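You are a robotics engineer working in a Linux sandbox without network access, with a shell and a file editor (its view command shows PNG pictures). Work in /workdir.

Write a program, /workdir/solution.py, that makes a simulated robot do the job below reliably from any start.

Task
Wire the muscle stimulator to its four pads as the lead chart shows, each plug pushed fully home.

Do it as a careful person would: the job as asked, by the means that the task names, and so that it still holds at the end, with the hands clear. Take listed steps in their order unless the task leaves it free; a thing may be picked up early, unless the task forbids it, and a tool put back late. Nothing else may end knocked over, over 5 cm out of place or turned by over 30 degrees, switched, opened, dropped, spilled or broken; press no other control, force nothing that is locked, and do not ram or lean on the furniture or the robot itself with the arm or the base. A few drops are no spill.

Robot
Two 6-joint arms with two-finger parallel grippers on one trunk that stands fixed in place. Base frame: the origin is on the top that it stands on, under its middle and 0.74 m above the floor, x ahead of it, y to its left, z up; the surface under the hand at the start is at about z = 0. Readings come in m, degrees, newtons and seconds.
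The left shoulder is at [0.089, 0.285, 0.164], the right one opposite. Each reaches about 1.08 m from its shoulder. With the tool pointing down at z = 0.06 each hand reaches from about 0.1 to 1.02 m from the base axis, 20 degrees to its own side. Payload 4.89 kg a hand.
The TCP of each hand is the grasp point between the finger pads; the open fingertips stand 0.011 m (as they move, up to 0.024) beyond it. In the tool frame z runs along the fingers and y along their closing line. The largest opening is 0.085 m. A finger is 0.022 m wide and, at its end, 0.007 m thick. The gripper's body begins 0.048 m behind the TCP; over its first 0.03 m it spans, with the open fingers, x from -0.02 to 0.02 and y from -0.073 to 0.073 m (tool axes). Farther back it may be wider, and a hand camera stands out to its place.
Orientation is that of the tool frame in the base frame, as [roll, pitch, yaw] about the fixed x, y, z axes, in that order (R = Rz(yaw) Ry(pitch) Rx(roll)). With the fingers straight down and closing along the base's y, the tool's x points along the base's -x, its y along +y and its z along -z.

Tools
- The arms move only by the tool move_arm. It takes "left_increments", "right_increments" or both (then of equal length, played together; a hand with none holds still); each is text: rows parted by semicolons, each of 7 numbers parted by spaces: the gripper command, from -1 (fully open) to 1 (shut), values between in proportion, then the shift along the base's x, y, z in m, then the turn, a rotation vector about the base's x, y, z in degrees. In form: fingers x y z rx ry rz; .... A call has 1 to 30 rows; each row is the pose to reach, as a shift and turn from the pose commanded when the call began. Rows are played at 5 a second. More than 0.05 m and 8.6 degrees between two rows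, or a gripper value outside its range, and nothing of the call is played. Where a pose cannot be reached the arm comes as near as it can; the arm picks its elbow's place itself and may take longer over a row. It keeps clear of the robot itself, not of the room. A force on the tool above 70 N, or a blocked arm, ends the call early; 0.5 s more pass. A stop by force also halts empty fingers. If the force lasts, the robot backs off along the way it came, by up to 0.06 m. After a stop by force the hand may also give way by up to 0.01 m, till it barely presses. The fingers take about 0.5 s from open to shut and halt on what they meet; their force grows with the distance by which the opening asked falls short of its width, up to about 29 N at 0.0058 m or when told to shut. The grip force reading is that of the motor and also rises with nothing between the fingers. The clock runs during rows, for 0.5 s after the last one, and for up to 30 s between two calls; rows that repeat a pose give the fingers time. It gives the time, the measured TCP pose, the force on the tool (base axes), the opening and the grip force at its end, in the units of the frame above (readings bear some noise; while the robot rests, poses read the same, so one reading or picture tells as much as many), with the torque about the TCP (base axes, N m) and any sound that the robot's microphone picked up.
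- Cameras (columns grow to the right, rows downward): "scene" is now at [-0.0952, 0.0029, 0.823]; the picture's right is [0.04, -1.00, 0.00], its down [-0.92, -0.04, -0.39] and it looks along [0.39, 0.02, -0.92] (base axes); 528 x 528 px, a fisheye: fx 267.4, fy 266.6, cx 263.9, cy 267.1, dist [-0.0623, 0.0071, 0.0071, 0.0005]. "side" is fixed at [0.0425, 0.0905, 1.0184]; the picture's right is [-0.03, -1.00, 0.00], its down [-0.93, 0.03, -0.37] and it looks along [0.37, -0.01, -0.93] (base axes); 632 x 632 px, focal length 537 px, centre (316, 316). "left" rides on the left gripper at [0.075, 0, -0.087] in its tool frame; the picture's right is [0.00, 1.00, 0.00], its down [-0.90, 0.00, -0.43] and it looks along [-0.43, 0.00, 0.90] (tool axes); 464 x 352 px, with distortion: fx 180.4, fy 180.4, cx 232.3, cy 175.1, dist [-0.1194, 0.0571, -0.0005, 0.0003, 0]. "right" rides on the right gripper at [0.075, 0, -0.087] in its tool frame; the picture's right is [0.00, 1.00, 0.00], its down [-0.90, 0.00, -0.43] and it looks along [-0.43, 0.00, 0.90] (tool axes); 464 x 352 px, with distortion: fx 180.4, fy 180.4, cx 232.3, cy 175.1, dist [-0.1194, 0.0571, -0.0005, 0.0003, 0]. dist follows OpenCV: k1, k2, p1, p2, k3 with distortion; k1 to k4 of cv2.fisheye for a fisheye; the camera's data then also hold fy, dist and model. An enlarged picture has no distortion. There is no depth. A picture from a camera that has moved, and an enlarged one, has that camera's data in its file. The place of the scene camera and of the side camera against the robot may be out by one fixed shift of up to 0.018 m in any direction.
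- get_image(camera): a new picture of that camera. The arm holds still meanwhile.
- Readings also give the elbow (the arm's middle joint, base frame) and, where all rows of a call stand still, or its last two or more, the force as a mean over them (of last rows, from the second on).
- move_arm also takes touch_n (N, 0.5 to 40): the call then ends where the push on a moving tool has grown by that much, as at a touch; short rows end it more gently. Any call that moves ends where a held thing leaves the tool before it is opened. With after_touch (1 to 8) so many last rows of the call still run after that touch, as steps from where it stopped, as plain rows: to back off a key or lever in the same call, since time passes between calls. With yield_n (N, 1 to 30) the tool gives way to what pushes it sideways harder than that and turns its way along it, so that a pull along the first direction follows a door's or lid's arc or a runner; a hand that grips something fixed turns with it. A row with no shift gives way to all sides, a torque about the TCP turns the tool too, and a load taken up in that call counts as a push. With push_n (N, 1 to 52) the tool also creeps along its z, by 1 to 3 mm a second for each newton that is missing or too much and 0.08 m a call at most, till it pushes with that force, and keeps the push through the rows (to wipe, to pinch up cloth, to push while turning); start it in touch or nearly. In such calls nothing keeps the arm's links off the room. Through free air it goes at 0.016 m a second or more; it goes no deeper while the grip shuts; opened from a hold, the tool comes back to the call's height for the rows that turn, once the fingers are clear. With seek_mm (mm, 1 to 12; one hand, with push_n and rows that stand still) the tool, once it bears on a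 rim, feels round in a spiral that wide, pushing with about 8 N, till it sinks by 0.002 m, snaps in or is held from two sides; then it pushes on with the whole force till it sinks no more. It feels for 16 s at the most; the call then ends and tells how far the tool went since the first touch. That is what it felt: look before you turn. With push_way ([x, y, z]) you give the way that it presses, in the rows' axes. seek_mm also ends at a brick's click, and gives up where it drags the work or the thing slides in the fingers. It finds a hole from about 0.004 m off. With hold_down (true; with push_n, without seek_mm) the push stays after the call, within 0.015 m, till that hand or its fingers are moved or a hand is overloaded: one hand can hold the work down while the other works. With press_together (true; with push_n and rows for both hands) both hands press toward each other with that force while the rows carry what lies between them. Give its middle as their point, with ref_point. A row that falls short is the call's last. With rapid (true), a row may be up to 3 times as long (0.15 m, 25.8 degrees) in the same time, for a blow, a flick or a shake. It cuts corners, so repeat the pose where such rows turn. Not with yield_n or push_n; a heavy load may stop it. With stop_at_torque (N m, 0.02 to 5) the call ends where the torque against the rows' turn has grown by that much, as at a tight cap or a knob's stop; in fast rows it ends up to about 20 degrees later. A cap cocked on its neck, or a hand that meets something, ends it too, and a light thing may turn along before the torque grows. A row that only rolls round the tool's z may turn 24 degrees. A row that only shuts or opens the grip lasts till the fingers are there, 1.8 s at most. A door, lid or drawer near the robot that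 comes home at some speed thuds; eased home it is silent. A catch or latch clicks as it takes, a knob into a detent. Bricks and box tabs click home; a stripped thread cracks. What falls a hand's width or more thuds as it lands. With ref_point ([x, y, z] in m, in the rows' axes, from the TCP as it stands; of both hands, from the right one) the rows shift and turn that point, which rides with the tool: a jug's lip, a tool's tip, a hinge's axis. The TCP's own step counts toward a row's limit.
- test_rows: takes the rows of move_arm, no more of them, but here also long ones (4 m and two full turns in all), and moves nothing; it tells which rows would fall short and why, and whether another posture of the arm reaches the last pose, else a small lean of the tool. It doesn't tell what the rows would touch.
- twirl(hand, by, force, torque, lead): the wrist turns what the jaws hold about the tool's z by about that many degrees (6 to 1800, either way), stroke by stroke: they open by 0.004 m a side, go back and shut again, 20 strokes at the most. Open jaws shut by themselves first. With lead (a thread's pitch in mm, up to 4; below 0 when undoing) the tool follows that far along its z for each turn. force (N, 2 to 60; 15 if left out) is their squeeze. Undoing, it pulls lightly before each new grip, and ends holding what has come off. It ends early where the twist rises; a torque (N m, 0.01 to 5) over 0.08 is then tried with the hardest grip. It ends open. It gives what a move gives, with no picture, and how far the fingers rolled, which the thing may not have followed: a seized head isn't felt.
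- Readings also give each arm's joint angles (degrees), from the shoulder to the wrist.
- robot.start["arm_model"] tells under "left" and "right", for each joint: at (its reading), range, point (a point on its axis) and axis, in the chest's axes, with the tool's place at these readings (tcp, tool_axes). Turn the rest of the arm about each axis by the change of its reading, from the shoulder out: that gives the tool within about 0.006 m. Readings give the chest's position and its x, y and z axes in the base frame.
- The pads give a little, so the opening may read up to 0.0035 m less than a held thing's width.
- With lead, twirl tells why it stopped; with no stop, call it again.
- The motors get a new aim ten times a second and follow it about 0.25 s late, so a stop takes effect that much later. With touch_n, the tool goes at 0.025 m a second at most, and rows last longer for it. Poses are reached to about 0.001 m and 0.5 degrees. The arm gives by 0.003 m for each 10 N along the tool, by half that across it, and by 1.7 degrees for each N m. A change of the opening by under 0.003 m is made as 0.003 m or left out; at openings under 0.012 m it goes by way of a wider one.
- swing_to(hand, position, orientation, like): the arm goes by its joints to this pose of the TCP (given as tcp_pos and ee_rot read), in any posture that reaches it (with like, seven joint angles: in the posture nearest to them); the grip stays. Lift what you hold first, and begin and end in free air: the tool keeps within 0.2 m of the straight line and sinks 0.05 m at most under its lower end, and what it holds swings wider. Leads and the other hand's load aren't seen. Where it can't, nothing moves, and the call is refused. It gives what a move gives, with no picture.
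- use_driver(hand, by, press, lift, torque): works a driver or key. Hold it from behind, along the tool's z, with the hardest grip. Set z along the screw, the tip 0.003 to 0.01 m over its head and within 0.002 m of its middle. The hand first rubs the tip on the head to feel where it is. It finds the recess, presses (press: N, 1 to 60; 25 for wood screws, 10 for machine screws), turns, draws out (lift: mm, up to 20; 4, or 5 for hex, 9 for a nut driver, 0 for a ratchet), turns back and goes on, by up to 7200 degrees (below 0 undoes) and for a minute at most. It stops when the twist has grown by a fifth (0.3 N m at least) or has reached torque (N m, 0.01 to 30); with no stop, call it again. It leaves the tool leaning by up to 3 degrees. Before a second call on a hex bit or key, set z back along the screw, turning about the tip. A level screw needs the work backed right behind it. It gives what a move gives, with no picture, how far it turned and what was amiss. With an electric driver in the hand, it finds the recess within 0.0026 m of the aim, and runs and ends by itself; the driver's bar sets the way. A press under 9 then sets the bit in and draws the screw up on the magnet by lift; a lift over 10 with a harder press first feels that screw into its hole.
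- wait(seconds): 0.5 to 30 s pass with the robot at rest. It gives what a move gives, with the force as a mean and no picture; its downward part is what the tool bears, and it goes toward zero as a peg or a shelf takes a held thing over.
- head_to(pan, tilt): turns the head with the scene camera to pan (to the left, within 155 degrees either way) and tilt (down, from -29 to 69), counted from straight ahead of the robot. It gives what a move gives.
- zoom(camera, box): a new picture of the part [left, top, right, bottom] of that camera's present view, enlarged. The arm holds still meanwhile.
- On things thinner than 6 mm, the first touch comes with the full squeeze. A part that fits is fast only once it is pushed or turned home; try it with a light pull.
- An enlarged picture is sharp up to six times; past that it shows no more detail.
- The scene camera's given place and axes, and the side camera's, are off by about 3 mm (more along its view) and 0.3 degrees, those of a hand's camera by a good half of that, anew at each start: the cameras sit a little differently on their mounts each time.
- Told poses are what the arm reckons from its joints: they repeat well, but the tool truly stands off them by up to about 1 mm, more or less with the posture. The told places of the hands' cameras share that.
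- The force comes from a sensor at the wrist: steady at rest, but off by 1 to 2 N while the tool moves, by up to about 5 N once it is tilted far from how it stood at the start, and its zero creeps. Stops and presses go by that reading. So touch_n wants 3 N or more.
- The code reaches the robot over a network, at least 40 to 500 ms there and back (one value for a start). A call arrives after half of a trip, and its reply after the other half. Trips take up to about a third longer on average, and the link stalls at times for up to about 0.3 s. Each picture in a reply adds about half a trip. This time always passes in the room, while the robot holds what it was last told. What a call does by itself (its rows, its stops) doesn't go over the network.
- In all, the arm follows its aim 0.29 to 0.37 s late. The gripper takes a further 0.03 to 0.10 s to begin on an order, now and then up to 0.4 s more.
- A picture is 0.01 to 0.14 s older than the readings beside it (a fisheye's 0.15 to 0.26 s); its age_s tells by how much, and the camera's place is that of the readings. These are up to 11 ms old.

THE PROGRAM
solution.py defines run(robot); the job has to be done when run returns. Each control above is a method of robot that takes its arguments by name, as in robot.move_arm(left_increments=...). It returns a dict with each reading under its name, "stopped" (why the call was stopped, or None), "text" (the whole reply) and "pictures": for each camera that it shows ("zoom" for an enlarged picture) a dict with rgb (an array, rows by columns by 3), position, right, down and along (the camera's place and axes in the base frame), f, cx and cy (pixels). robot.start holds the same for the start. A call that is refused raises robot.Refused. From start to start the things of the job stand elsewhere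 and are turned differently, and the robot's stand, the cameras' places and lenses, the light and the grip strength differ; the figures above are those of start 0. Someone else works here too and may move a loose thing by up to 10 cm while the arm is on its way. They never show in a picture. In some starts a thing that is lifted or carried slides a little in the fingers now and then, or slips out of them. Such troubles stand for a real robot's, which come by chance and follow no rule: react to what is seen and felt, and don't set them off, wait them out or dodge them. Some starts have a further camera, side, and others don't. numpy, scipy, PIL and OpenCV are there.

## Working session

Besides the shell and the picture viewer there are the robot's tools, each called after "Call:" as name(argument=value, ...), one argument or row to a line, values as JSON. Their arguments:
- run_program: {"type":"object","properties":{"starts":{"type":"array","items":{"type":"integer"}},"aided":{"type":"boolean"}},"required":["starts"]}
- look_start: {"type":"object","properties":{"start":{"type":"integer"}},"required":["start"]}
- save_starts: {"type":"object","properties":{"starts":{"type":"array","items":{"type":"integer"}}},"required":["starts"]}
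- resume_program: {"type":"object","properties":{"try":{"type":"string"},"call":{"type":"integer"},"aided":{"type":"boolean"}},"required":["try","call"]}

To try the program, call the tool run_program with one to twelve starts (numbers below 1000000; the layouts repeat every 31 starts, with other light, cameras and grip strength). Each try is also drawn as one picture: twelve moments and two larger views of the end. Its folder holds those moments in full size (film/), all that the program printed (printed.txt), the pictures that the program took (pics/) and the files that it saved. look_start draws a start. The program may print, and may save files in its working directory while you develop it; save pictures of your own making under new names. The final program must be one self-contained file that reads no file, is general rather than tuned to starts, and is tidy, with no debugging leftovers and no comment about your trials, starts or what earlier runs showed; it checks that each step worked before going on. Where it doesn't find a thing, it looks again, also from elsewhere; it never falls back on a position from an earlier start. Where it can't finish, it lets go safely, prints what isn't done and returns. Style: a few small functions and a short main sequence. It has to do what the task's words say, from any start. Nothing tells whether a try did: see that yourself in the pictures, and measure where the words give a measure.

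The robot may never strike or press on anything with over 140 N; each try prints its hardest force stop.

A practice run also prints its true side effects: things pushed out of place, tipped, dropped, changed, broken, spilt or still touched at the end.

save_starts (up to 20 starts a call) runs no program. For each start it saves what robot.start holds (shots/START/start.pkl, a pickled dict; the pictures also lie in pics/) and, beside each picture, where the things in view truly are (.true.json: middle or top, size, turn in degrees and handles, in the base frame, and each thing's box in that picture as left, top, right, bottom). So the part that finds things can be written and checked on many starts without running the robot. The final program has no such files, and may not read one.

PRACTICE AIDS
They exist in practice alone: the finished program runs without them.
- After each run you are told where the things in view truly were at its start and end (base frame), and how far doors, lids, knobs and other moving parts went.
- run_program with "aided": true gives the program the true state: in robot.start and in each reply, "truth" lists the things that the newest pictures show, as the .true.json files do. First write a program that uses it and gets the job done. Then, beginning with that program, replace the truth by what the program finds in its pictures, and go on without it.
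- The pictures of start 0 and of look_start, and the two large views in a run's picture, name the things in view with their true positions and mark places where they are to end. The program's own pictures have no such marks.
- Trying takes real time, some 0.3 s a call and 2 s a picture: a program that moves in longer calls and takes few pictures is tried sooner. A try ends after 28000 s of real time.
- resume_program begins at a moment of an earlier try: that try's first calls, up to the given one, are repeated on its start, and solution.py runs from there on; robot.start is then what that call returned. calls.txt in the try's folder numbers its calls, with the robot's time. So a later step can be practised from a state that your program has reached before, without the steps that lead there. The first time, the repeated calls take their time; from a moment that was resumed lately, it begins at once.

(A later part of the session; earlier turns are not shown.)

```bash
cd /workdir && cat src/p4_plugs.py
```

```text
# ---------------------------------------------------------------- taking a plug

GAPE = 0.026
LEANS = {'pad': (48, 42, 55, 36), 'output': (7, 16, -5, -12, -20)}


def tool_axes(way, across, lean):
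    """Tool axes with the fingers leaning from 'across' toward 'way', and the camera on that side."""
    way, side, across = plug_axes(way, across).T
    z = np.sin(np.radians(lean)) * way + np.cos(np.radians(lean)) * across
    return np.c_[np.cross(side, z), side, z]


def grasp_pose(spot, lean, behind, height):
    """TCP pose with the pads' lowest corner at this height, this far behind a spot on the table."""
    R = tool_axes(heading(spot[3]), -UP, lean)
    corner = at_height(spot[:2], height) - behind * heading(spot[3])
    return corner - R @ [-PAD_HALF * np.sign(lean), 0, FINGERTIP], R


def plug_grasp(plug, lean):
    """TCP pose that takes a lying plug by the rear part of its body."""
    rise, slope = PLUG_RADIUS - 0.0004, np.radians(abs(lean))
    span = min(rise / np.tan(slope), 2 * PAD_HALF * np.cos(slope)) - rise * np.tan(slope)
    return grasp_pose(plug, lean, 0.006 + max(-lean / 2000, 0) + np.sign(lean) * span / 2, 0.0004)


def planned_hold(lean):
    """The middle and the axis, in the tool frame, of a plug taken with this lean."""
    p, R = plug_grasp(np.zeros(4), lean)
    return (PLUG_RADIUS * UP - p) @ R, X @ R


def in_base(pose, hold):
    return pose[0] + pose[1] @ hold[0], pose[1] @ hold[1]


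def backed(pose, distance):
    return shifted(pose, -distance * pose[1][:, 2])


def grasp_room(scene, hand, colour, grasp, opening, own):
    """The least gap round the hand as it comes down on a lead, leaving out that lead within this half width."""
    gaps = [room(scene, hand, *(backed(grasp, distance) for distance in (0, 0.045, 0.09)))]
    for other, marks in scene.marks.items():
        x, y, z = ((at_height(marks, 0.003) - grasp[0]) @ grasp[1]).T
        apart = np.max([abs(x) - PAD_HALF, abs(y) - opening / 2 - 0.007, z - FINGERTIP], 0)
        gaps.append(0.004 + 3 * apart[(abs(y) > own) | (other != colour)].min(initial=1))
    return min(gaps)


def plug_room(scene, lead, plug, hand, lean, own=0.011):
    return grasp_room(scene, hand, lead.colour, plug_grasp(plug, lean), GAPE, own)


def usable_grips(scene, lead, end):
    """(cost, hand, lean of the fingers) for each way in which this end can be put in."""
    grips = []
    for hand, (rank, lean) in product(MIRROR, enumerate(LEANS[end])):
        if choice := choose_across(scene, lead, end, hand, planned_hold(lean)):
            grips.append((0.002 * rank + choice[1], hand, lean))
    if not grips:
        raise Trouble(f'its {end} is out of reach')
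    return grips


def setbacks_at(lead, spot):
    return sum(near(spot, [other], 0.025) for other in lead.setbacks)


def lies_well(scene, lead):
    """Whether a loose lead lies near its pad, under nothing and with nothing tall in between."""
    marks, hole = scene.marks[lead.colour], scene.hole(lead, 'pad')[0]
    if len(scene.plugs[lead.colour]) < 2 or not near(np.array(scene.plugs[lead.colour]), [hole], 0.47).all():
        return False
    tall = np.vstack([scene.clutter, footprint(scene.poses['output'], CASE)[:, :2]])
    return lead.moved or not (near(np.linspace(marks[::10], hole[:2], 20), tall, 0.012).any()
                              or near(marks, footprint(scene.poses['pad'], BOARD), 0.005).any())


def choose_plug(scene, lead, grips):
    """(plug, hand, lean) for the lead's next end, such that a loose second plug can be taken after it; or None."""
    plugs, end = scene.plugs[lead.colour], lead.undone()[0]
    if not lead.seated and not lies_well(scene, lead):
        return None

    def gap(option):
        second = [max(plug_room(scene, lead, other, *grip[1:], 1) for grip in grips['output'])
                  for other in plugs if other is not option[0]]
        return min([plug_room(scene, lead, *option)] + [max(gap, 0.003) if lead.moved else gap for gap in second])
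    return best_of([(cost + distance_to(plug, [scene.hole(lead, end)[0]]) / 1000 + 0.004 * setbacks_at(lead, plug),
                     (plug, hand, lean))
                    for plug in plugs for cost, hand, lean in grips[end] if setbacks_at(lead, plug) < 2], gap)


def sight(arm, colour, spot, z, finder):
    """Of the poses that the finder picks out in the hand camera's view, the one most like this spot."""
    step = 0.001
    xy = grid(spot[:2] - 0.06, spot[:2] + 0.06, step)
    view = top_view([arm.look(at_height(spot[:2], z), 2.2)], at_height(xy, z))
    found = [other for other in finder(lead_mask(view, colour, step), xy, step, spot[3] + np.arange(-30, 31, 3))
             if near(other, [spot], 0.03)]
    if not found:
        raise Trouble(f'the {colour} lead is not where it was')
    return min(found, key=lambda other: np.linalg.norm(other[:2] - spot[:2]) + abs(other[3] - spot[3]) / 2000)


def come_down(arm, scene, grasp):
    """Lower the open fingers to a grasp on the table, feeling for anything beneath them."""
    if clearance(scene, arm.hand, grasp) < -0.012:
        raise Trouble('there is no room for the hand')
    arm.go(shifted(backed(grasp, 0.012), 0.01 * UP), 0.03)
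    arm.play(straight(arm.told, grasp, 0.004), touch_n=6)
    if np.linalg.norm(arm.pose[0] - grasp[0]) > 0.0028:
        raise Trouble('something lies in the way of the fingers')


def pick_plug(arm, scene, colour, plug, lean):
    """Pick a plug off the table; gives its middle and axis in the tool frame."""
    arm.opening = GAPE
    travel(arm, scene, backed(plug_grasp(plug, lean), 0.09))
    plug = sight(arm, colour, plug, PLUG_RADIUS, find_plugs)
    come_down(arm, scene, plug_grasp(plug, lean))
    middle = at_height(plug[:2], PLUG_RADIUS)
    middle, axis = fit_plug(arm.look(middle, 4.5), colour, middle, heading(plug[3]), (0.003, 0.003, 0.003, 5, 3))
    sag = turn(Y, 0.5 + lean / 20)  # The weight of the cord turns the plug a little in the fingers.
    hold = (middle - arm.pose[0]) @ arm.pose[1] * [1, 0, 1], sag @ unit(axis @ arm.pose[1] * [1, 0, 1])
    DEBUG.append(('hold', *hold))
    arm.take()
    arm.go(shifted(arm.told, 0.08 * UP), 0.02)
    return check_hold(arm, colour, hold)


def check_hold(arm, colour, hold):
    """How the plug sits in the fingers now."""
    if not 0.009 < arm.width < 0.0135:
        raise Trouble(f'the {colour} plug is not in the fingers')
    pic = arm.look(in_base(arm.pose, hold)[0] + 0.003 * arm.pose[1] @ hold[1], 4.5)
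    hold = hold[0] * [1, 0, 1] + finger_middle(pic, arm.pose, arm.width) * Y, hold[1]
    middle, axis = in_base(arm.pose, hold)
    slid = (fit_plug(pic, colour, middle, axis, (0.004, 0.001, 0.0002, 0.1, 0.1))[0] - middle) @ axis
    return hold[0] + slid * hold[1], hold[1]


def let_go(arm, opening=GAPE):
    arm.grip(opening)
    arm.taken_at, clear = None, backed(arm.told, 0.04)
    arm.play(straight(arm.told, clear, 0.02) + straight(clear, shifted(clear, 0.06 * UP), 0.03))


# ---------------------------------------------------------------- plugging in

MISSES = (0, 0), (0, 1.6), (0, -1.6), (1.5, 0), (-1.5, 0), (0, 3.2), (0, -3.2)


def entry_pose(hold, hole, way, across, depth):
    """TCP pose that puts the held pin's tip this deep into a hole, with the fingers leaning to 'across'."""
    R = plug_axes(way, across) @ plug_axes(hold[1], UP).T
    return hole + (depth - PIN - BODY / 2) * way - R @ hold[0], R


def viewpoints(hold, end, hole, way, across):
    """Poses from which the hand camera takes in the whole thing, and from which it aims."""
    pose = entry_pose(hold, hole, way, across, 0)
    if end == 'pad':
        return shifted(pose, 0.13 * UP - 0.06 * across), shifted(pose, 0.04 * UP)
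    return shifted(pose, 0.05 * way + 0.06 * UP - 0.08 * across), shifted(pose, 0.025 * way + 0.068 * UP)


def stretch(hand, pose):
    """The share of its length that the arm needs for a pose."""
    q = inverse(hand, pose)
    return 9 if q is None else np.cos(np.radians(q[2] / 2))


def brace_options(scene, hand):
    """Costs and poses for pressing on the stimulator with this hand, and the balls that then cover its arm."""
    if hand not in scene.braces:
        found = []
        for v, side, lean, yaw in product((-0.075, 0, 0.075), range(-120, 121, 30), (15, 35, 55, 68), (-90, 0, 90, 180)):
            R = turn(heading(side + 90), lean) @ tool_axes(heading(yaw), -UP, 0)
            pose = placed(scene.poses['output'], [0.025, v, CASE_TOP + 0.02]) - FINGERTIP * R[:, 2], R
            if stretch(hand, pose) < 0.97 and clearance(scene, hand, pose, alone=True) > 0.006:
                found.append((lean / 10000, pose, arm_balls(hand, inverse(hand, pose))))
        scene.braces[hand] = found
    return scene.braces[hand]


def arm_gaps(options, hand, poses):
    """For each of the other arm's options, the room that it leaves this one at these poses."""
    if not options or any(inverse(hand, pose) is None for pose in poses):
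        return np.array([-1])
    ours = np.vstack([arm_balls(hand, inverse(hand, pose)) for pose in poses])
    return gaps_between(np.vstack([balls for *_, balls in options]), ours).reshape(len(options), -1).min(1) - ARMS_APART


def choose_across(scene, lead, end, hand, hold):
    """The way that the fingers lean to at the hole, and its cost; None if they have no room there."""
    hole, way = scene.hole(lead, end)
    if end == 'pad':
        options = [(abs(a - 90) / 30000, heading(a) * MIRROR[hand]) for a in range(-90, 270, 15)]
    else:
        options = [(a ** 2 / 250000, turn(way, a) @ -UP) for a in range(-55, 56, 5)]

    def gap(option):
        poses = [entry_pose(hold, hole, way, option[0], depth) for depth in (-0.012, PIN)]
        views = viewpoints(hold, end, hole, way, option[0])
        least = min(room(scene, hand, *poses, *views), *((0.985 - stretch(hand, pose)) / 3 for pose in (*poses, *views)))
        if end == 'pad' or least < 0:
            return least
        return min(least, arm_gaps(brace_options(scene, OTHER[hand]), hand, poses).max() / 2)
    return best_of([(cost, (across, cost)) for cost, across in options], gap, 0.008, 0)


def locate(scene, end, pic):
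    """Find the board or the stimulator again in a picture; True if it is about where it was."""
    before = scene.poses[end]
    pose = find_flat([pic], end, before[:2] - 0.12, before[:2] + 0.12, before[3] + np.arange(-30, 31, 3), 0.3)
    if pose is None:
        raise Trouble(f'the {THINGS[end]} is not where it was')
    still = np.linalg.norm(pose[:2] - before[:2]) < 0.03 and abs(pose[3] - before[3]) < 10
    scene.poses[end] = fit_flat(pic, end, pose) if still else pose
    scene.map_obstacles()
    return still


def carry(arm, scene, lead, end, hold):
    """Bring the held plug over its hole and find the thing again there; gives the way the fingers lean to."""
    for _ in range(3):
        choice = choose_across(scene, lead, end, arm.hand, hold)
        if choice is None:
            raise Trouble('there is no room to put its plug in')
        goal, via = viewpoints(hold, end, *scene.hole(lead, end), choice[0])[0], []
        if lead.seated and arm.taken_at is not None and np.linalg.norm(goal[0] - arm.told[0]) > 0.2:
            anchor = scene.hole(lead, *lead.seated)[0]
            tops = [(at_height(anchor[:2], z), goal[1]) for z in (0.38, 0.34, 0.3, 0.26, 0.22)]
            via = [top for top in tops if clearance(scene, arm.hand, top) > 0][:1]
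        travel(arm, scene, goal, via, 0.035)
        if locate(scene, end, arm.look(placed(scene.poses[end], 0.04 * UP), 1.25)):
            better = choose_across(scene, lead, end, arm.hand, hold) if end == 'output' else None
            return (better if better and better[0] @ choice[0] > 0.9 else choice)[0]
    raise Trouble(f'the {THINGS[end]} does not keep still')


def depth_of(arm, hold, hole, way):
    middle, axis = in_base(arm.pose, hold)
    return (middle + (BODY / 2 + PIN) * axis - hole) @ way


def take_aim(arm, scene, lead, end, hold, across):
    """Measure the thing from close by; gives its hole and the way in."""
    hole, way = scene.hole(lead, end)
    arm.go(viewpoints(hold, end, hole, way, across)[1], 0.03)
    middle = hole if end == 'pad' else placed(scene.poses[end], [0.01, 0, CASE_TOP])
    scene.poses[end] = fit_flat(arm.look(middle, 2 if end == 'pad' else 1.5), end, scene.poses[end])
    return scene.hole(lead, end)


def brace(scene, hand, way):
    """Set the other hand on the stimulator, in line with this one's push and clear of it."""
    arm, at = scene.arms[OTHER[hand]], scene.arms[hand].pose
    options, braces = [], brace_options(scene, arm.hand)
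    for (cost, pose, _), gap in zip(braces, arm_gaps(braces, hand, [at, shifted(at, 0.01 * way)])):
        aside = np.cross(backed(pose, -FINGERTIP)[0] - at[0], way)[2]
        options.append((cost + 1.5 * aside ** 2, (pose, gap)))
    for _ in range(4):
        choice = best_of(options, lambda option: min(option[1], 0.015 + clearance(scene, arm.hand, backed(option[0], 0.06))),
                         0.025, -0.012)
        if choice is None:
            break
        arm.opening = 0.012
        try:
            travel(arm, scene, backed(choice[0], 0.06))
        except Trouble:
            options = [pair for pair in options if angle_of(pair[1][0][1] @ choice[0][1].T) > 35]
            continue
        arm.bracing = True
        arm.play(straight(arm.told, choice[0], 0.02))
        return arm
    raise Trouble('there is no room to hold the stimulator')


def bear_down(arm, force):
    """Press on the stimulator's top and keep pressing."""
    arm.play([arm.told] * 8, push_n=force, push_way=[0, 0, -1], hold_down=True)
    if arm.force[2] < force / 2:
        raise Trouble(f'the {arm.hand} hand does not bear on the stimulator')


def ease_off(arm):
    """Take the hand off the stimulator; the arm has given way by as much as it pressed."""
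    arm.play(straight(arm.told, shifted(arm.told, (0.0006 * max(arm.force[2], 0) + 0.004) * UP), 0.01))
    arm.play(straight(arm.told, backed(arm.told, 0.06), 0.03))
    arm.bracing = False


def find_hole(arm, hold, hole, way, across):
    """Try the pin lightly at and round the aim; True once it enters."""
    for miss in MISSES:
        aim = hole + plug_axes(way, across)[:, 1:] @ miss / 1000
        arm.follow([entry_pose(hold, aim, way, across, -0.0025)])
        arm.play(straight(arm.told, entry_pose(hold, aim, way, across, 0.007), 0.001), touch_n=6)
        DEBUG.append(('peck', miss, round(float(depth_of(arm, hold, hole, way)) * 1e3, 1), hold))
        if depth_of(arm, hold, hole, way) > 0.0027:
            return True
        arm.follow([entry_pose(hold, aim, way, across, -0.005)])
    return False


def push_home(scene, arm, end, hold, hole, way):
    """Push the entered plug home and let go; where it binds, a new grip lets it set itself straight."""
    helper = brace(scene, arm.hand, way) if end == 'output' else None
    for again, force in enumerate((17, 25, 32)):
        if again:
            arm.grip(0.017)
            arm.grip(0)
        if helper:
            bear_down(helper, 32)
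        left = max(PIN - depth_of(arm, hold, hole, way), 0.002)
        arm.play(straight(arm.told, shifted(arm.told, (left + 0.009) * way), 0.0016), touch_n=force)
        if abs(arm.force @ way) > 6:
            arm.play([shifted(arm.pose, -0.0005 * way)])
        DEBUG.append(('pushed', round(float(depth_of(arm, hold, hole, way)) * 1e3, 1), (in_base(arm.pose, hold)[0] + BODY / 2 * in_base(arm.pose, hold)[1] - hole) @ plug_axes(way, arm.pose[1][:, 2]) * 1e3))
        if depth_of(arm, hold, hole, way) > PIN - 0.001:
            break
    let_go(arm)


def plug_in(scene, lead, plug, hand, lean):
    """Pick up a plug and put it into the lead's next hole."""
    arm, end = scene.arms[hand], lead.undone()[0]
    hold = pick_plug(arm, scene, lead.colour, plug, lean)
    across = carry(arm, scene, lead, end, hold)
    for _ in range(2):
        hole, way = take_aim(arm, scene, lead, end, hold, across)
        hold = check_hold(arm, lead.colour, hold)
        before = entry_pose(hold, hole, way, across, -0.012)
        above = shifted(before, 0.068 * UP * (end == 'output'))
        arm.follow(straight(arm.told, above, 0.03) + straight(above, before, 0.025))
        if find_hole(arm, hold, hole, way, across):
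            lead.seated[end], arm.taken_at = (hand, hold), None
            return push_home(scene, arm, end, hold, hole, way)
        arm.follow([before] + straight(before, above, 0.025))
    raise Trouble(f'the {lead.colour} plug does not enter its hole')


def push_again(scene, lead, end):
    """Take hold of a plug that stands out of its hole, and push it home."""
    hand, hold = lead.seated[end]
    arm = scene.arms[hand]
    arm.opening = GAPE
    across = carry(arm, scene, lead, end, hold)
    hole, way = take_aim(arm, scene, lead, end, hold, across)
    grasp = entry_pose(hold, hole, way, across, PIN - lead.gaps[end])
    arm.go(backed(grasp, 0.04), 0.03)
    arm.go(grasp, 0.005, touch_n=8)
    arm.grip(0)
    if not 0.009 < arm.width < 0.0165:
        raise Trouble(f'the {lead.colour} plug is not in the fingers')
    push_home(scene, arm, end, hold, hole, way)
```

```bash
cd /workdir && cat src/p5_cords.py src/p6_main.py devtail.py ed.py
```

```text
# ---------------------------------------------------------------- moving things out of the way

PINCH = 0.02
FEET = [(SHOULDER * mirror * [1, 1, 0], 0.075) for mirror in MIRROR.values()] + [(0.02 * X, 0.045)]


def pinch_pose(spot, flip, lean, height=0.0):
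    return grasp_pose(spot + [0, 0, 0, flip], lean, 0, height)


def is_plug(scene, lead, spot):
    return any(spot is plug for plug in scene.plugs[lead.colour])


def tip_pose(case, hand, stance, height):
    """TCP pose with one tip of the shut fingers this high over the stimulator's end on this hand's side."""
    side, (twist, lean, roll) = -MIRROR[hand][1], stance
    inward = heading(case[3] - side * 90)
    R = turn(inward, roll) @ turn(np.cross(inward, UP), lean) @ tool_axes(heading(case[3] + twist), -UP, 0)
    tip = R @ [-PAD_HALF * np.sign(R[2, 0].round(2)), -0.007 * np.sign(R[2, 1]), FINGERTIP]
    return placed(case, [0, side * (CASE[3] - 0.01), CASE_TOP + height]) - tip, R


def tip_options(scene, hand):
    """Costs and stances for tipping the stimulator with this hand, and the balls that then cover its arm."""
    found = []
    for stance in product((0, 180), (20, 35, 50), (0, -25, 25)):
        pose = tip_pose(scene.poses['output'], hand, stance, 0.02)
        if min(clearance(scene, hand, shifted(pose, z * UP), alone=True) for z in (0, 0.08)) > 0.002:
            found.append(((stance[1] + abs(stance[2])) / 5000, stance, arm_balls(hand, inverse(hand, pose))))
    return found


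def lifting(hand, grasp, height=0.35):
    """Poses that draw the fingers back from a pinch, then raise them upright and clear of the arm's own base."""
    clear, top, base = backed(grasp, 0.09), at_height(grasp[0][:2], height), SHOULDER * MIRROR[hand]
    top[0] = max(top[0], base[0] + np.sqrt(max(0.27 ** 2 - (top[1] - base[1]) ** 2, 0)))
    upright = tool_axes(np.cross(UP, grasp[1][:, 1]), -UP, 0)
    return straight(grasp, clear, 0.03) + straight(clear, (top, upright), 0.03)


def choose_pinch(scene, lead, places, tipper=None):
    """(hand, spot, stance, step) for taking a lead at one of the (cost, spot, step) places, with room for that step.

    With no step, the lead is to be lifted. If a hand has to tip the stimulator meanwhile, the other one takes the lead and leaves it room.
    """
    hands, tips = ([OTHER[tipper]], tip_options(scene, tipper)) if tipper else (MIRROR, [])
    stances = list(product((0, 180), (0, -20, 20), (0, -20, 20, -35, 35)))
    options = [(cost + (abs(lean) + abs(twist)) / 4000 + 0.004 * (spot[1] * MIRROR[hand][1] > 0.15)
                + 0.02 * setbacks_at(lead, spot), (hand, spot, (flip + twist, lean), step))
               for (cost, spot, step), hand, (flip, twist, lean) in product(places, hands, stances)]

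    def gap(option):
        hand, spot, stance, step = option
        grasp, widths = pinch_pose(spot, *stance), (GAPE, 0.011) if is_plug(scene, lead, spot) else (PINCH, 0.006)
        least = grasp_room(scene, hand, lead.colour, grasp, *widths)
        if least <= -0.002:
            return least
        onward = lifting(hand, grasp)[::-3] if step is None else [shifted(grasp, step)]
        return min(least, room(scene, hand, *onward), 0.008 + arm_gaps(tips, hand, [grasp, *onward]).max() if tipper else 1)
    choice = best_of(options, gap, least=-0.002)
    if choice is None:
        raise Trouble('there is no room to take it')
    return choice


def pinch(arm, scene, lead, spot, stance):
    """Take a lead between the fingertips."""
    arm.opening = GAPE if is_plug(scene, lead, spot) else PINCH
    travel(arm, scene, backed(pinch_pose(spot, *stance), 0.09))
    if is_plug(scene, lead, spot):
        spot = sight(arm, lead.colour, spot, PLUG_RADIUS, find_plugs)
    else:
        spot = sight(arm, lead.colour, spot, 0.0015, lambda *view: find_cord(*view, 0.003))
    come_down(arm, scene, pinch_pose(spot, *stance, -0.001))
    arm.take()
    if not 0.0012 < arm.width < 0.0135:
        raise Trouble('it is not in the fingers')
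    arm.play([shifted(arm.told, 0.005 * UP)])


def pinned_by(scene, lead):
    """The end ('pad', 'output') whose thing may stand on the cord of a lead that lies as it was found; or None."""
    if lead.moved or lead.seated:
        return None
    hidden = scene.cover('output')
    onward = [(spot[:3] + t * heading(spot[3]))[:2] for spot in scene.cords[lead.colour] if near(spot, hidden, 0.025)
              for t in np.linspace(-0.12, 0.12, 25)]
    marks, case = scene.marks[lead.colour], hidden if lead.snags else footprint(scene.poses['output'], CASE)
    if near(np.vstack([marks, *onward]), case, 0.008).any():
        return 'output'
    return 'pad' if near(marks, footprint(scene.poses['pad'], BOARD), 0.008).any() else None


def choose_lift(scene, lead):
    """(hand, spot, stance, place of the nearest loose plug) for lifting a lead.

    It is best taken mid-cord, but close to a loose plug if it is half wired or has to be drawn from under something.
    """
    marks, plugs, pinned = scene.marks[lead.colour], scene.plugs[lead.colour], pinned_by(scene, lead)
    if not len(marks):
        raise Trouble('it is not in view')
    farthest = distance_to(marks, scene.hole(lead, *lead.seated)[:1]).argmax() if lead.seated else marks[:, 0].argmin()
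    ends, places = [placed(plug, 0.005 * X)[:2] for plug in plugs] or [marks[farthest]], []
    for spot in scene.cords[lead.colour] + plugs:
        hang = distance_to(spot, ends)
        if not pinned:
            places.append((abs(hang - (0.09 if lead.seated else CORD / 2)) / 5, spot, None))
        elif hang < 0.13:
            places.append(((abs(hang - 0.04) + abs(spot[1] - scene.poses[pinned][1])) / 5, spot, None))
    tipper = 'right' if marks[:, 1].mean() > scene.poses['output'][1] else 'left'
    hand, spot, stance, _ = choose_pinch(scene, lead, places, tipper if pinned == 'output' else None)
    return hand, spot, stance, min(ends, key=lambda end: distance_to(spot, [end]))


def landings(scene, lead, length):
    """(cost, place) pairs: free places for the plugs of a lead whose cord is laid out along the place's heading."""
    hard = np.vstack([scene.clutter, POST_BALLS[[0, -1], :2]]
                     + [footprint(scene.poses[end], box)[:, :2] for end, (box, _) in SHAPES.items()])
    soft = np.vstack([marks for colour, marks in scene.marks.items() if colour != lead.colour])
    xy = grid((0.12, -0.34), (0.56, 0.3), 0.02).reshape(-1, 2)
    far = distance_to(xy, scene.hole(lead, 'pad')[:1])
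    for yaw in range(-120, 121, 15):
        line = xy[:, None] + np.linspace(-0.035, length + 0.02, 10)[:, None] * heading(yaw)[:2]
        gaps = [distance_to(line, points, 0.1) for points in (hard, soft)]
        plugs, cord = np.minimum(*gaps)[:, :3].min(1), gaps[0].min(1)
        costs = (np.maximum(0.075 - plugs, 0) + np.maximum(0.06 - cord, 0) / 2 + np.maximum(far - 0.25, 0) / 10
                 + np.maximum(0.04 - gaps[1], 0).mean(1) / 3 + abs(yaw) / 30000)
        surveyed = inside(line[..., 0], line[..., 1], (0.07, 0.64, -0.46, 0.5)).all(1)
        for k in np.flatnonzero((plugs > 0.035) & (cord > 0.015) & (far < 0.42) & surveyed):
            yield costs[k], np.r_[xy[k], 0, yaw]


def laying(drop):
    """The hand's way, from the place where a hanging plug is set down, that lays out the cord above it."""
    if drop < 0.35:
        return np.array([[0, 0, drop + 0.04], [drop + 0.02, 0, 0.034]])
    return np.array([[0, 0.03, drop + 0.04], [0.22, 0.03, drop - 0.18], [0.22, -0.03, drop - 0.23], [CORD - drop, -0.03, 0.036]])


def plan_carry(scene, lead, grips, hand, spot, stance, plug):
    """How high to lift a pinched cord, and poses that then carry it and lay it out where its plugs can be taken."""
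    hang, grasp = min(distance_to(spot, [plug]), CORD / 2), pinch_pose(spot, *stance)
    drop = hang if lead.seated else CORD - hang
    tops = [lifting(hand, grasp, z)[-1] for z in (min(drop + 0.21, 0.62), min(drop + 0.15, 0.54), 0.35)]
    top = next((pose for pose in tops if clearance(scene, hand, pose) > 0), tops[-1])
    anchors, steps = [scene.hole(lead, end)[0] for end in lead.seated], laying(drop)
    facing = 180 * int((plug - spot[:2]) @ heading(spot[3] + stance[0])[:2] > 0)
    sides = {90: 0, -90: 0} if hang > 0.15 else {facing: 0, facing - 45: 0.003, facing + 45: 0.003, 90: 0.01, -90: 0.01}

    def poses(option):
        place, side = option
        R = tool_axes(heading(place[3] + side), -UP, 0)
        corners = [top] + [(p, R) for p in placed(place, [[*steps[0, :2], min(top[0][2], 0.54)], *steps])]
        return [pose for a, b in zip(corners, corners[1:]) for pose in straight(a, b, 0.025)]

    def gap(option):
        plugs = [option[0] + [*side * heading(option[0][3] + 90), 180] for side in (-0.025, 0.025)]
        gaps = [[max(room(scene, taker, *(backed(plug_grasp(plug, lean), distance) for distance in (0, 0.09)))
                     for _, taker, lean in sorted(choices)[:4]) for plug in plugs] for choices in grips.values()]
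        if max(gaps[0]) < 0:
            return -1
        path = poses(option)
        slack = [CORD - hang - 0.04 - np.linalg.norm(pose[0] - anchor) for pose in path for anchor in anchors]
        return min(max(np.min(gaps), 0.003), room(scene, hand, *path[::-2]), *slack)
    options = sorted(landings(scene, lead, steps[:, 0].max()), key=lambda pair: pair[0])[:400]
    choice = best_of([(cost + sides[side], (place, side)) for cost, place in options for side in sides], gap)
    if choice is None:
        raise Trouble('there is no free place for it')
    DEBUG.append(('landing', choice, hang))
    return top[0][2], poses(choice)


def tip_up(arm, scene, stroke):
    """Bear on the stimulator's end on this arm's side and draw it outward, so that its other end comes up."""
    options, lifter = tip_options(scene, arm.hand), scene.arms[OTHER[arm.hand]]
    gaps = arm_gaps(options, lifter.hand, [lifter.pose, *lifting(lifter.hand, lifter.pose)[::-3]])
    choice = best_of([(cost, (stance, gap)) for (cost, stance, _), gap in zip(options, gaps)], lambda option: option[1],
                     least=-0.012)
    if choice is None:
        raise Trouble('there is no room to tip the stimulator off it')
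    arm.opening = 0
    travel(arm, scene, tip_pose(scene.poses['output'], arm.hand, choice[0], 0.1), least=-0.012)
    with suppress(Trouble):  # The other hand may hide it.
        locate(scene, 'output', arm.look(placed(scene.poses['output'], 0.04 * UP), 1.25))
    arm.bracing, drag = True, -stroke * MIRROR[arm.hand][1] * heading(scene.poses['output'][3] + 90)
    arm.go(tip_pose(scene.poses['output'], arm.hand, choice[0], 0.02), 0.02)
    bear_down(arm, 52)
    arm.play(straight(arm.told, shifted(arm.told, drag), 0.002))
    return drag


def move_lead(scene, lead, hand, spot, stance, height, path):
    """Lift a lead, feeling whether it snags, and carry it to where its plugs can be taken."""
    arm, helper, tries = scene.arms[hand], scene.arms[OTHER[hand]], min(lead.snags, 2)
    pinned = pinned_by(scene, lead) == 'output'
    pinch(arm, scene, lead, spot, stance)
    drag = tip_up(helper, scene, 0.02 + 0.003 * tries) if pinned else None
    free = arm.play(lifting(hand, arm.told, height), 6, touch_n=5 + tries)
    if not free:
        lead.snags += 1
        arm.play(straight(arm.told, shifted(arm.taken_at, 0.015 * UP), 0.02), touch_n=6)
        let_go(arm, GAPE)
    if pinned:
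        helper.play(straight(helper.told, shifted(helper.told, -0.75 * drag), 0.002))
        ease_off(helper)
        park(helper, scene)
    if not free:
        raise Trouble('it does not come up freely')
    arm.follow(straight(arm.told, path[0], 0.025) + path[1:])
    lead.moved = True
    let_go(arm, GAPE)


def foot_touched(scene, lead):
    """The foot of the robot that a lead lies against or very close to, or None."""
    for foot, radius in FEET:
        if near(scene.marks[lead.colour], scene.shadow(np.linspace(foot, foot + 0.1 * UP, 6)), radius + 0.022).sum() > 5:
            return foot
    return None


def choose_tug(scene, lead):
    """(hand, spot, stance, step) for drawing a lead's cord away from the robot's foot."""
    foot, marks = foot_touched(scene, lead), scene.marks[lead.colour]
    closest = marks[distance_to(marks, [foot]).argmin()]
    return choose_pinch(scene, lead, [
        (distance_to(spot, [closest]) / 5 + abs(veer) / 10000, spot,
         turn(UP, veer) @ unit(spot[:3] - foot) * 0.07 + 0.015 * UP)
        for spot, veer in product(scene.cords[lead.colour], (0, -40, 40)) if near(spot, [closest], 0.17)])


def tug_cord(scene, lead, hand, spot, stance, step):
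    """Draw a wired cord aside, gently enough to leave its plugs in."""
    arm = scene.arms[hand]
    lead.setbacks.append(spot[:2])
    pinch(arm, scene, lead, spot, stance)
    arm.play(straight(arm.told, shifted(arm.told, step), 0.01), touch_n=4)
    let_go(arm, PINCH)


def plan_slide(scene):
    """(hand, pose, stroke) for sliding the stimulator back a little, if no hand fits between it and the robot."""
    case = scene.poses['output']
    way, blockers = heading(case[3]), np.vstack([at_height(scene.clutter, 0), footprint(scene.poses['pad'], BOARD)])
    u, v, _ = ((blockers - case[:3]) @ turn(UP, case[3])).T
    stroke = min(0.245 - distance_to(placed(case, SOCKETS), [foot for foot, _ in FEET]).min(),
                 scene.first.poses['output'][0] + 0.033 - case[0],
                 u[inside(u, v, (CASE[1], 1, CASE[2], CASE[3]))].min(initial=1) - CASE[1] - 0.005)
    if stroke < 0.018:
        return None
    options = []
    for hand, lean, aside, before in product(MIRROR, (12, 5), range(-60, 61, 10), (0.03, 0.022)):
        R = tool_axes(way, turn(way, aside) @ -UP, lean)
        pose = placed(case, [CASE[0] - before, 0, 0.028]) - R @ [PAD_HALF, 0, FINGERTIP], R
        options.append((abs(aside) / 20000 - lean / 3000 - before / 2, (hand, pose, stroke)))
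    return best_of(options, lambda option: room(scene, option[0], option[1], backed(option[1], 0.06)), least=-0.005)


def slide_back(scene, _, hand, pose, stroke):
    """Feel for the stimulator's front with shut fingers, and push it back by this stroke."""
    arm, way = scene.arms[hand], heading(scene.poses['output'][3])
    arm.opening = 0
    travel(arm, scene, backed(pose, 0.06), least=-0.01)
    arm.go(pose, 0.02, touch_n=6)
    if arm.play(straight(arm.told, shifted(arm.told, 0.06 * way), 0.003), touch_n=4):
        raise Trouble('the stimulator is not where it was')
    arm.go(shifted(arm.told, (stroke + 0.002) * (way + 0.1 * UP)), 0.003, touch_n=35)


# ---------------------------------------------------------------- the job

MOST_STEPS = 40


def open_work(scene):
    """The leads that need work, the most urgent first; once all are wired, those that lie against the robot."""
    def urgency(lead):
        marks = scene.marks[lead.colour]
        in_the_way = near(marks, footprint(scene.poses['output'], (-0.18, -0.05, -0.11, 0.11)), 0.005).sum() > 50
        left = not len(marks) or marks[:, 1].mean() > scene.poses['pad'][1] + 0.1
        return (len(lead.setbacks) // 3, not lead.seated, not lead.moved, not pinned_by(scene, lead), not in_the_way,
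                left, lead.output)
    return sorted([lead for lead in scene.leads if lead.undone()]
                  or [lead for lead in scene.leads if foot_touched(scene, lead) is not None], key=urgency)


def plan_step(scene, lead):
    """What to do next for a lead: the place that is concerned, the action and its further arguments."""
    if not lead.undone():
        choice = choose_tug(scene, lead)
        return choice[1], tug_cord, choice
    end, case = lead.undone()[0], scene.poses['output']
    if end in lead.seated:
        return scene.hole(lead, end)[0], push_again, [end]
    if not setbacks_at(lead, case) and (choice := plan_slide(scene)):
        return case, slide_back, choice
    grips = {end: usable_grips(scene, lead, end) for end in THINGS if end not in lead.seated}
    if choice := choose_plug(scene, lead, grips):
        return choice[0], plug_in, choice
    hand, spot, stance, plug = choose_lift(scene, lead)
    DEBUG.append(('pinch', hand, spot, stance, plug, pinned_by(scene, lead)))
    return spot, move_lead, (hand, spot, stance, *plan_carry(scene, lead, grips, hand, spot, stance, plug))


def put_back(arm, scene):
    arm.play(straight(arm.told, shifted(arm.told, 0.03 * UP), 0.02))
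    travel(arm, scene, shifted(arm.taken_at, 0.04 * UP), step=0.03)
    arm.play(straight(arm.told, shifted(arm.taken_at, 0.003 * UP), 0.005), touch_n=6)


def withdraw(scene):
    """Put back what a hand still holds, lift the hands clear and park both arms."""
    arms = sorted(scene.arms.values(), key=lambda arm: not arm.bracing)
    for arm in arms:
        if arm.taken_at is not None and arm.width > 0.001:
            with suppress(Trouble):
                put_back(arm, scene)
        if arm.bracing:
            ease_off(arm)
        elif arm.opening == 0 or arm.pose[0][2] < 0.1:
            let_go(arm)
    for arm in arms + arms:
        if abs(arm.q - PARK).max() > 3:
            with suppress(Trouble):
                park(arm, scene)


def calibrate(head, scene):
    """Correct the head camera's place by where a hand camera sees the board."""
    head.calibrated, lead = True, scene.leads[0]
    _, hand, lean = min(usable_grips(scene, lead, 'pad'))
    try:
        carry(scene.arms[hand], scene, lead, 'pad', planned_hold(lean))
    finally:
        withdraw(scene)
    board = scene.poses['pad']
    if locate(scene, 'pad', head.look(footprint(board, 1.25 * np.array(BOARD)))):
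        head.correct(at_height(board[:2], 0) - scene.poses['pad'][:3])
        DEBUG.append(('shift', head.shift))


def take_step(scene):
    """Do one step for the most urgent lead that allows one."""
    for lead in open_work(scene):
        try:
            place, action, arguments = plan_step(scene, lead)
        except Trouble as trouble:
            print(f'{lead.colour} lead: {trouble}')
            continue
        DEBUG.append(('work', lead.colour, lead.undone(), action.__name__, place, arguments[1:] if action is plug_in else arguments[2:] if action in (slide_back, tug_cord) else ''))
        try:
            action(scene, lead, *arguments)
        except Trouble as trouble:
            print(f'{lead.colour} lead: {trouble}')
            lead.setbacks.append(place[:2])
        return withdraw(scene)
    raise Trouble('no lead can be worked on')


def clear_the_view(arms):
    """Raise the arms that are not parked, then swing them to where they park."""
    arms = [arm for arm in arms.values() if abs(arm.q - PARK).max() > 3]
    for arm in arms:
        arm.opening = GAPE
        arm.play(swung(arm.hand, arm.q, np.r_[arm.q[0], PARK[1:]], 0.045))
    for arm in arms:
        arm.play(swung(arm.hand, arm.q, PARK, 0.045))


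def report(leads):
    """Print what is left undone."""
    ends = [f'the {lead.colour} lead into {f"pad {lead.letter}" if end == "pad" else f"output {lead.output + 1}"}'
            for lead in leads for end in lead.undone()]
    print('Not done:', ', '.join(ends) or ('a cord still lies against the robot' if leads else 'none of the wiring'))


def run(robot):
    arms, head, leads = {hand: Arm(robot, hand) for hand in MIRROR}, Head(robot), []
    pans = [0, 15, -15, 30, 0, 8]
    head.aim(pans.pop(0))
    for _ in range(MOST_STEPS):
        try:
            clear_the_view(arms)
            leads = leads or read_wiring(head)
            scene = survey(head, arms, leads)
            if not head.calibrated:
                calibrate(head, scene)
            elif open_work(scene):
                take_step(scene)
            else:
                return
        except Trouble as trouble:
            print(trouble)
            if not pans:
                break
            head.aim(pans.pop(0))
    report(leads)


# ---- dev wrapper
import pickle, time, sys
np.set_printoptions(precision=4, suppress=True, linewidth=220)
_LOG = open('log.txt', 'w', buffering=1)
class _D(list):
    def append(self, x): print('   ', x, file=_LOG)
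DEBUG = _D()
class _Spy:
    def __init__(s, r): s.r, s.start, s.Refused, s.n, s.calls, s.last, s.t0 = r, r.start, r.Refused, 0, 0, r.start, time.time()
    def __getattr__(s, name):
        def call(**kw):
            out = getattr(s.r, name)(**kw); s.calls += 1
            f = sys._getframe(1); who = []
            while f and len(who) < 4:
                if f.f_code.co_name not in ('play', 'follow', 'go', '<listcomp>', 'call', '<lambda>'): who.append(f.f_code.co_name)
                f = f.f_back
            who = '<'.join(who[:3])
            if name == 'move_arm':
                s.last = out; h = 'left' if 'left_increments' in kw else 'right'
                print(s.calls, f"t{out['t']:.0f}", who, h[0], np.array(out[h+'_tcp_pos']), np.round(out[h+'_ee_rot']).astype(int).tolist(), 'F', out[h+'_wrist_force'], 'w', out[h+'_width'], out[h+'_finger_force'], ('oF '+str(out[OTHER[h]+'_wrist_force'])) if np.abs(out[OTHER[h]+'_wrist_force']).max()>4 else '', [l for l in out['text'].split('\n') if 'sound' in l or 'click' in l or 'thud' in l or 'hear' in l or 'hardest' in l] or '', (out['stopped'] or '')[:90].replace('stopped in ','').replace('the force on the tool changed by as much as was asked','TOUCH'), file=_LOG)
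            elif name == 'zoom':
                pic = out['pictures']['zoom']; s.n += 1
                pickle.dump({'pic': pic, 'who': who, 'cam': kw['camera'], 'truth': out.get('truth'), 'read': {k: v for k, v in s.last.items() if k not in ('pictures', 'truth', 'arm_model')}}, open(f'z{s.n:03d}.pkl', 'wb'))
                print(s.calls, f'z{s.n:03d}', who, kw['camera'], f'real {time.time()-s.t0:.0f}', file=_LOG)
            return out
        return call
_run = globals().get('trial') or run
_print = print
def print(*a, **k):
    _print(*a, **k)
    if 'file' not in k:
        _print('##', *a, file=_LOG); _N.append(1)
        if len(_N) > 14 and _run is _real: raise SystemExit
_N, _real = [], run
def run(robot):
    with suppress(SystemExit): _run(_Spy(robot))
def edit(name, *pairs):
    s=open(f'src/{name}').read()
    for a,b in pairs:
        assert s.count(a)==1,(name,a[:60],s.count(a))
        s=s.replace(a,b)
    open(f'src/{name}','w').write(s)
def between(name,a,b,new):
    s=open(f'src/{name}').read(); i=s.index(a); j=s.index(b,i) if b else len(s)
    open(f'src/{name}','w').write(s[:i]+new+s[j:])
```

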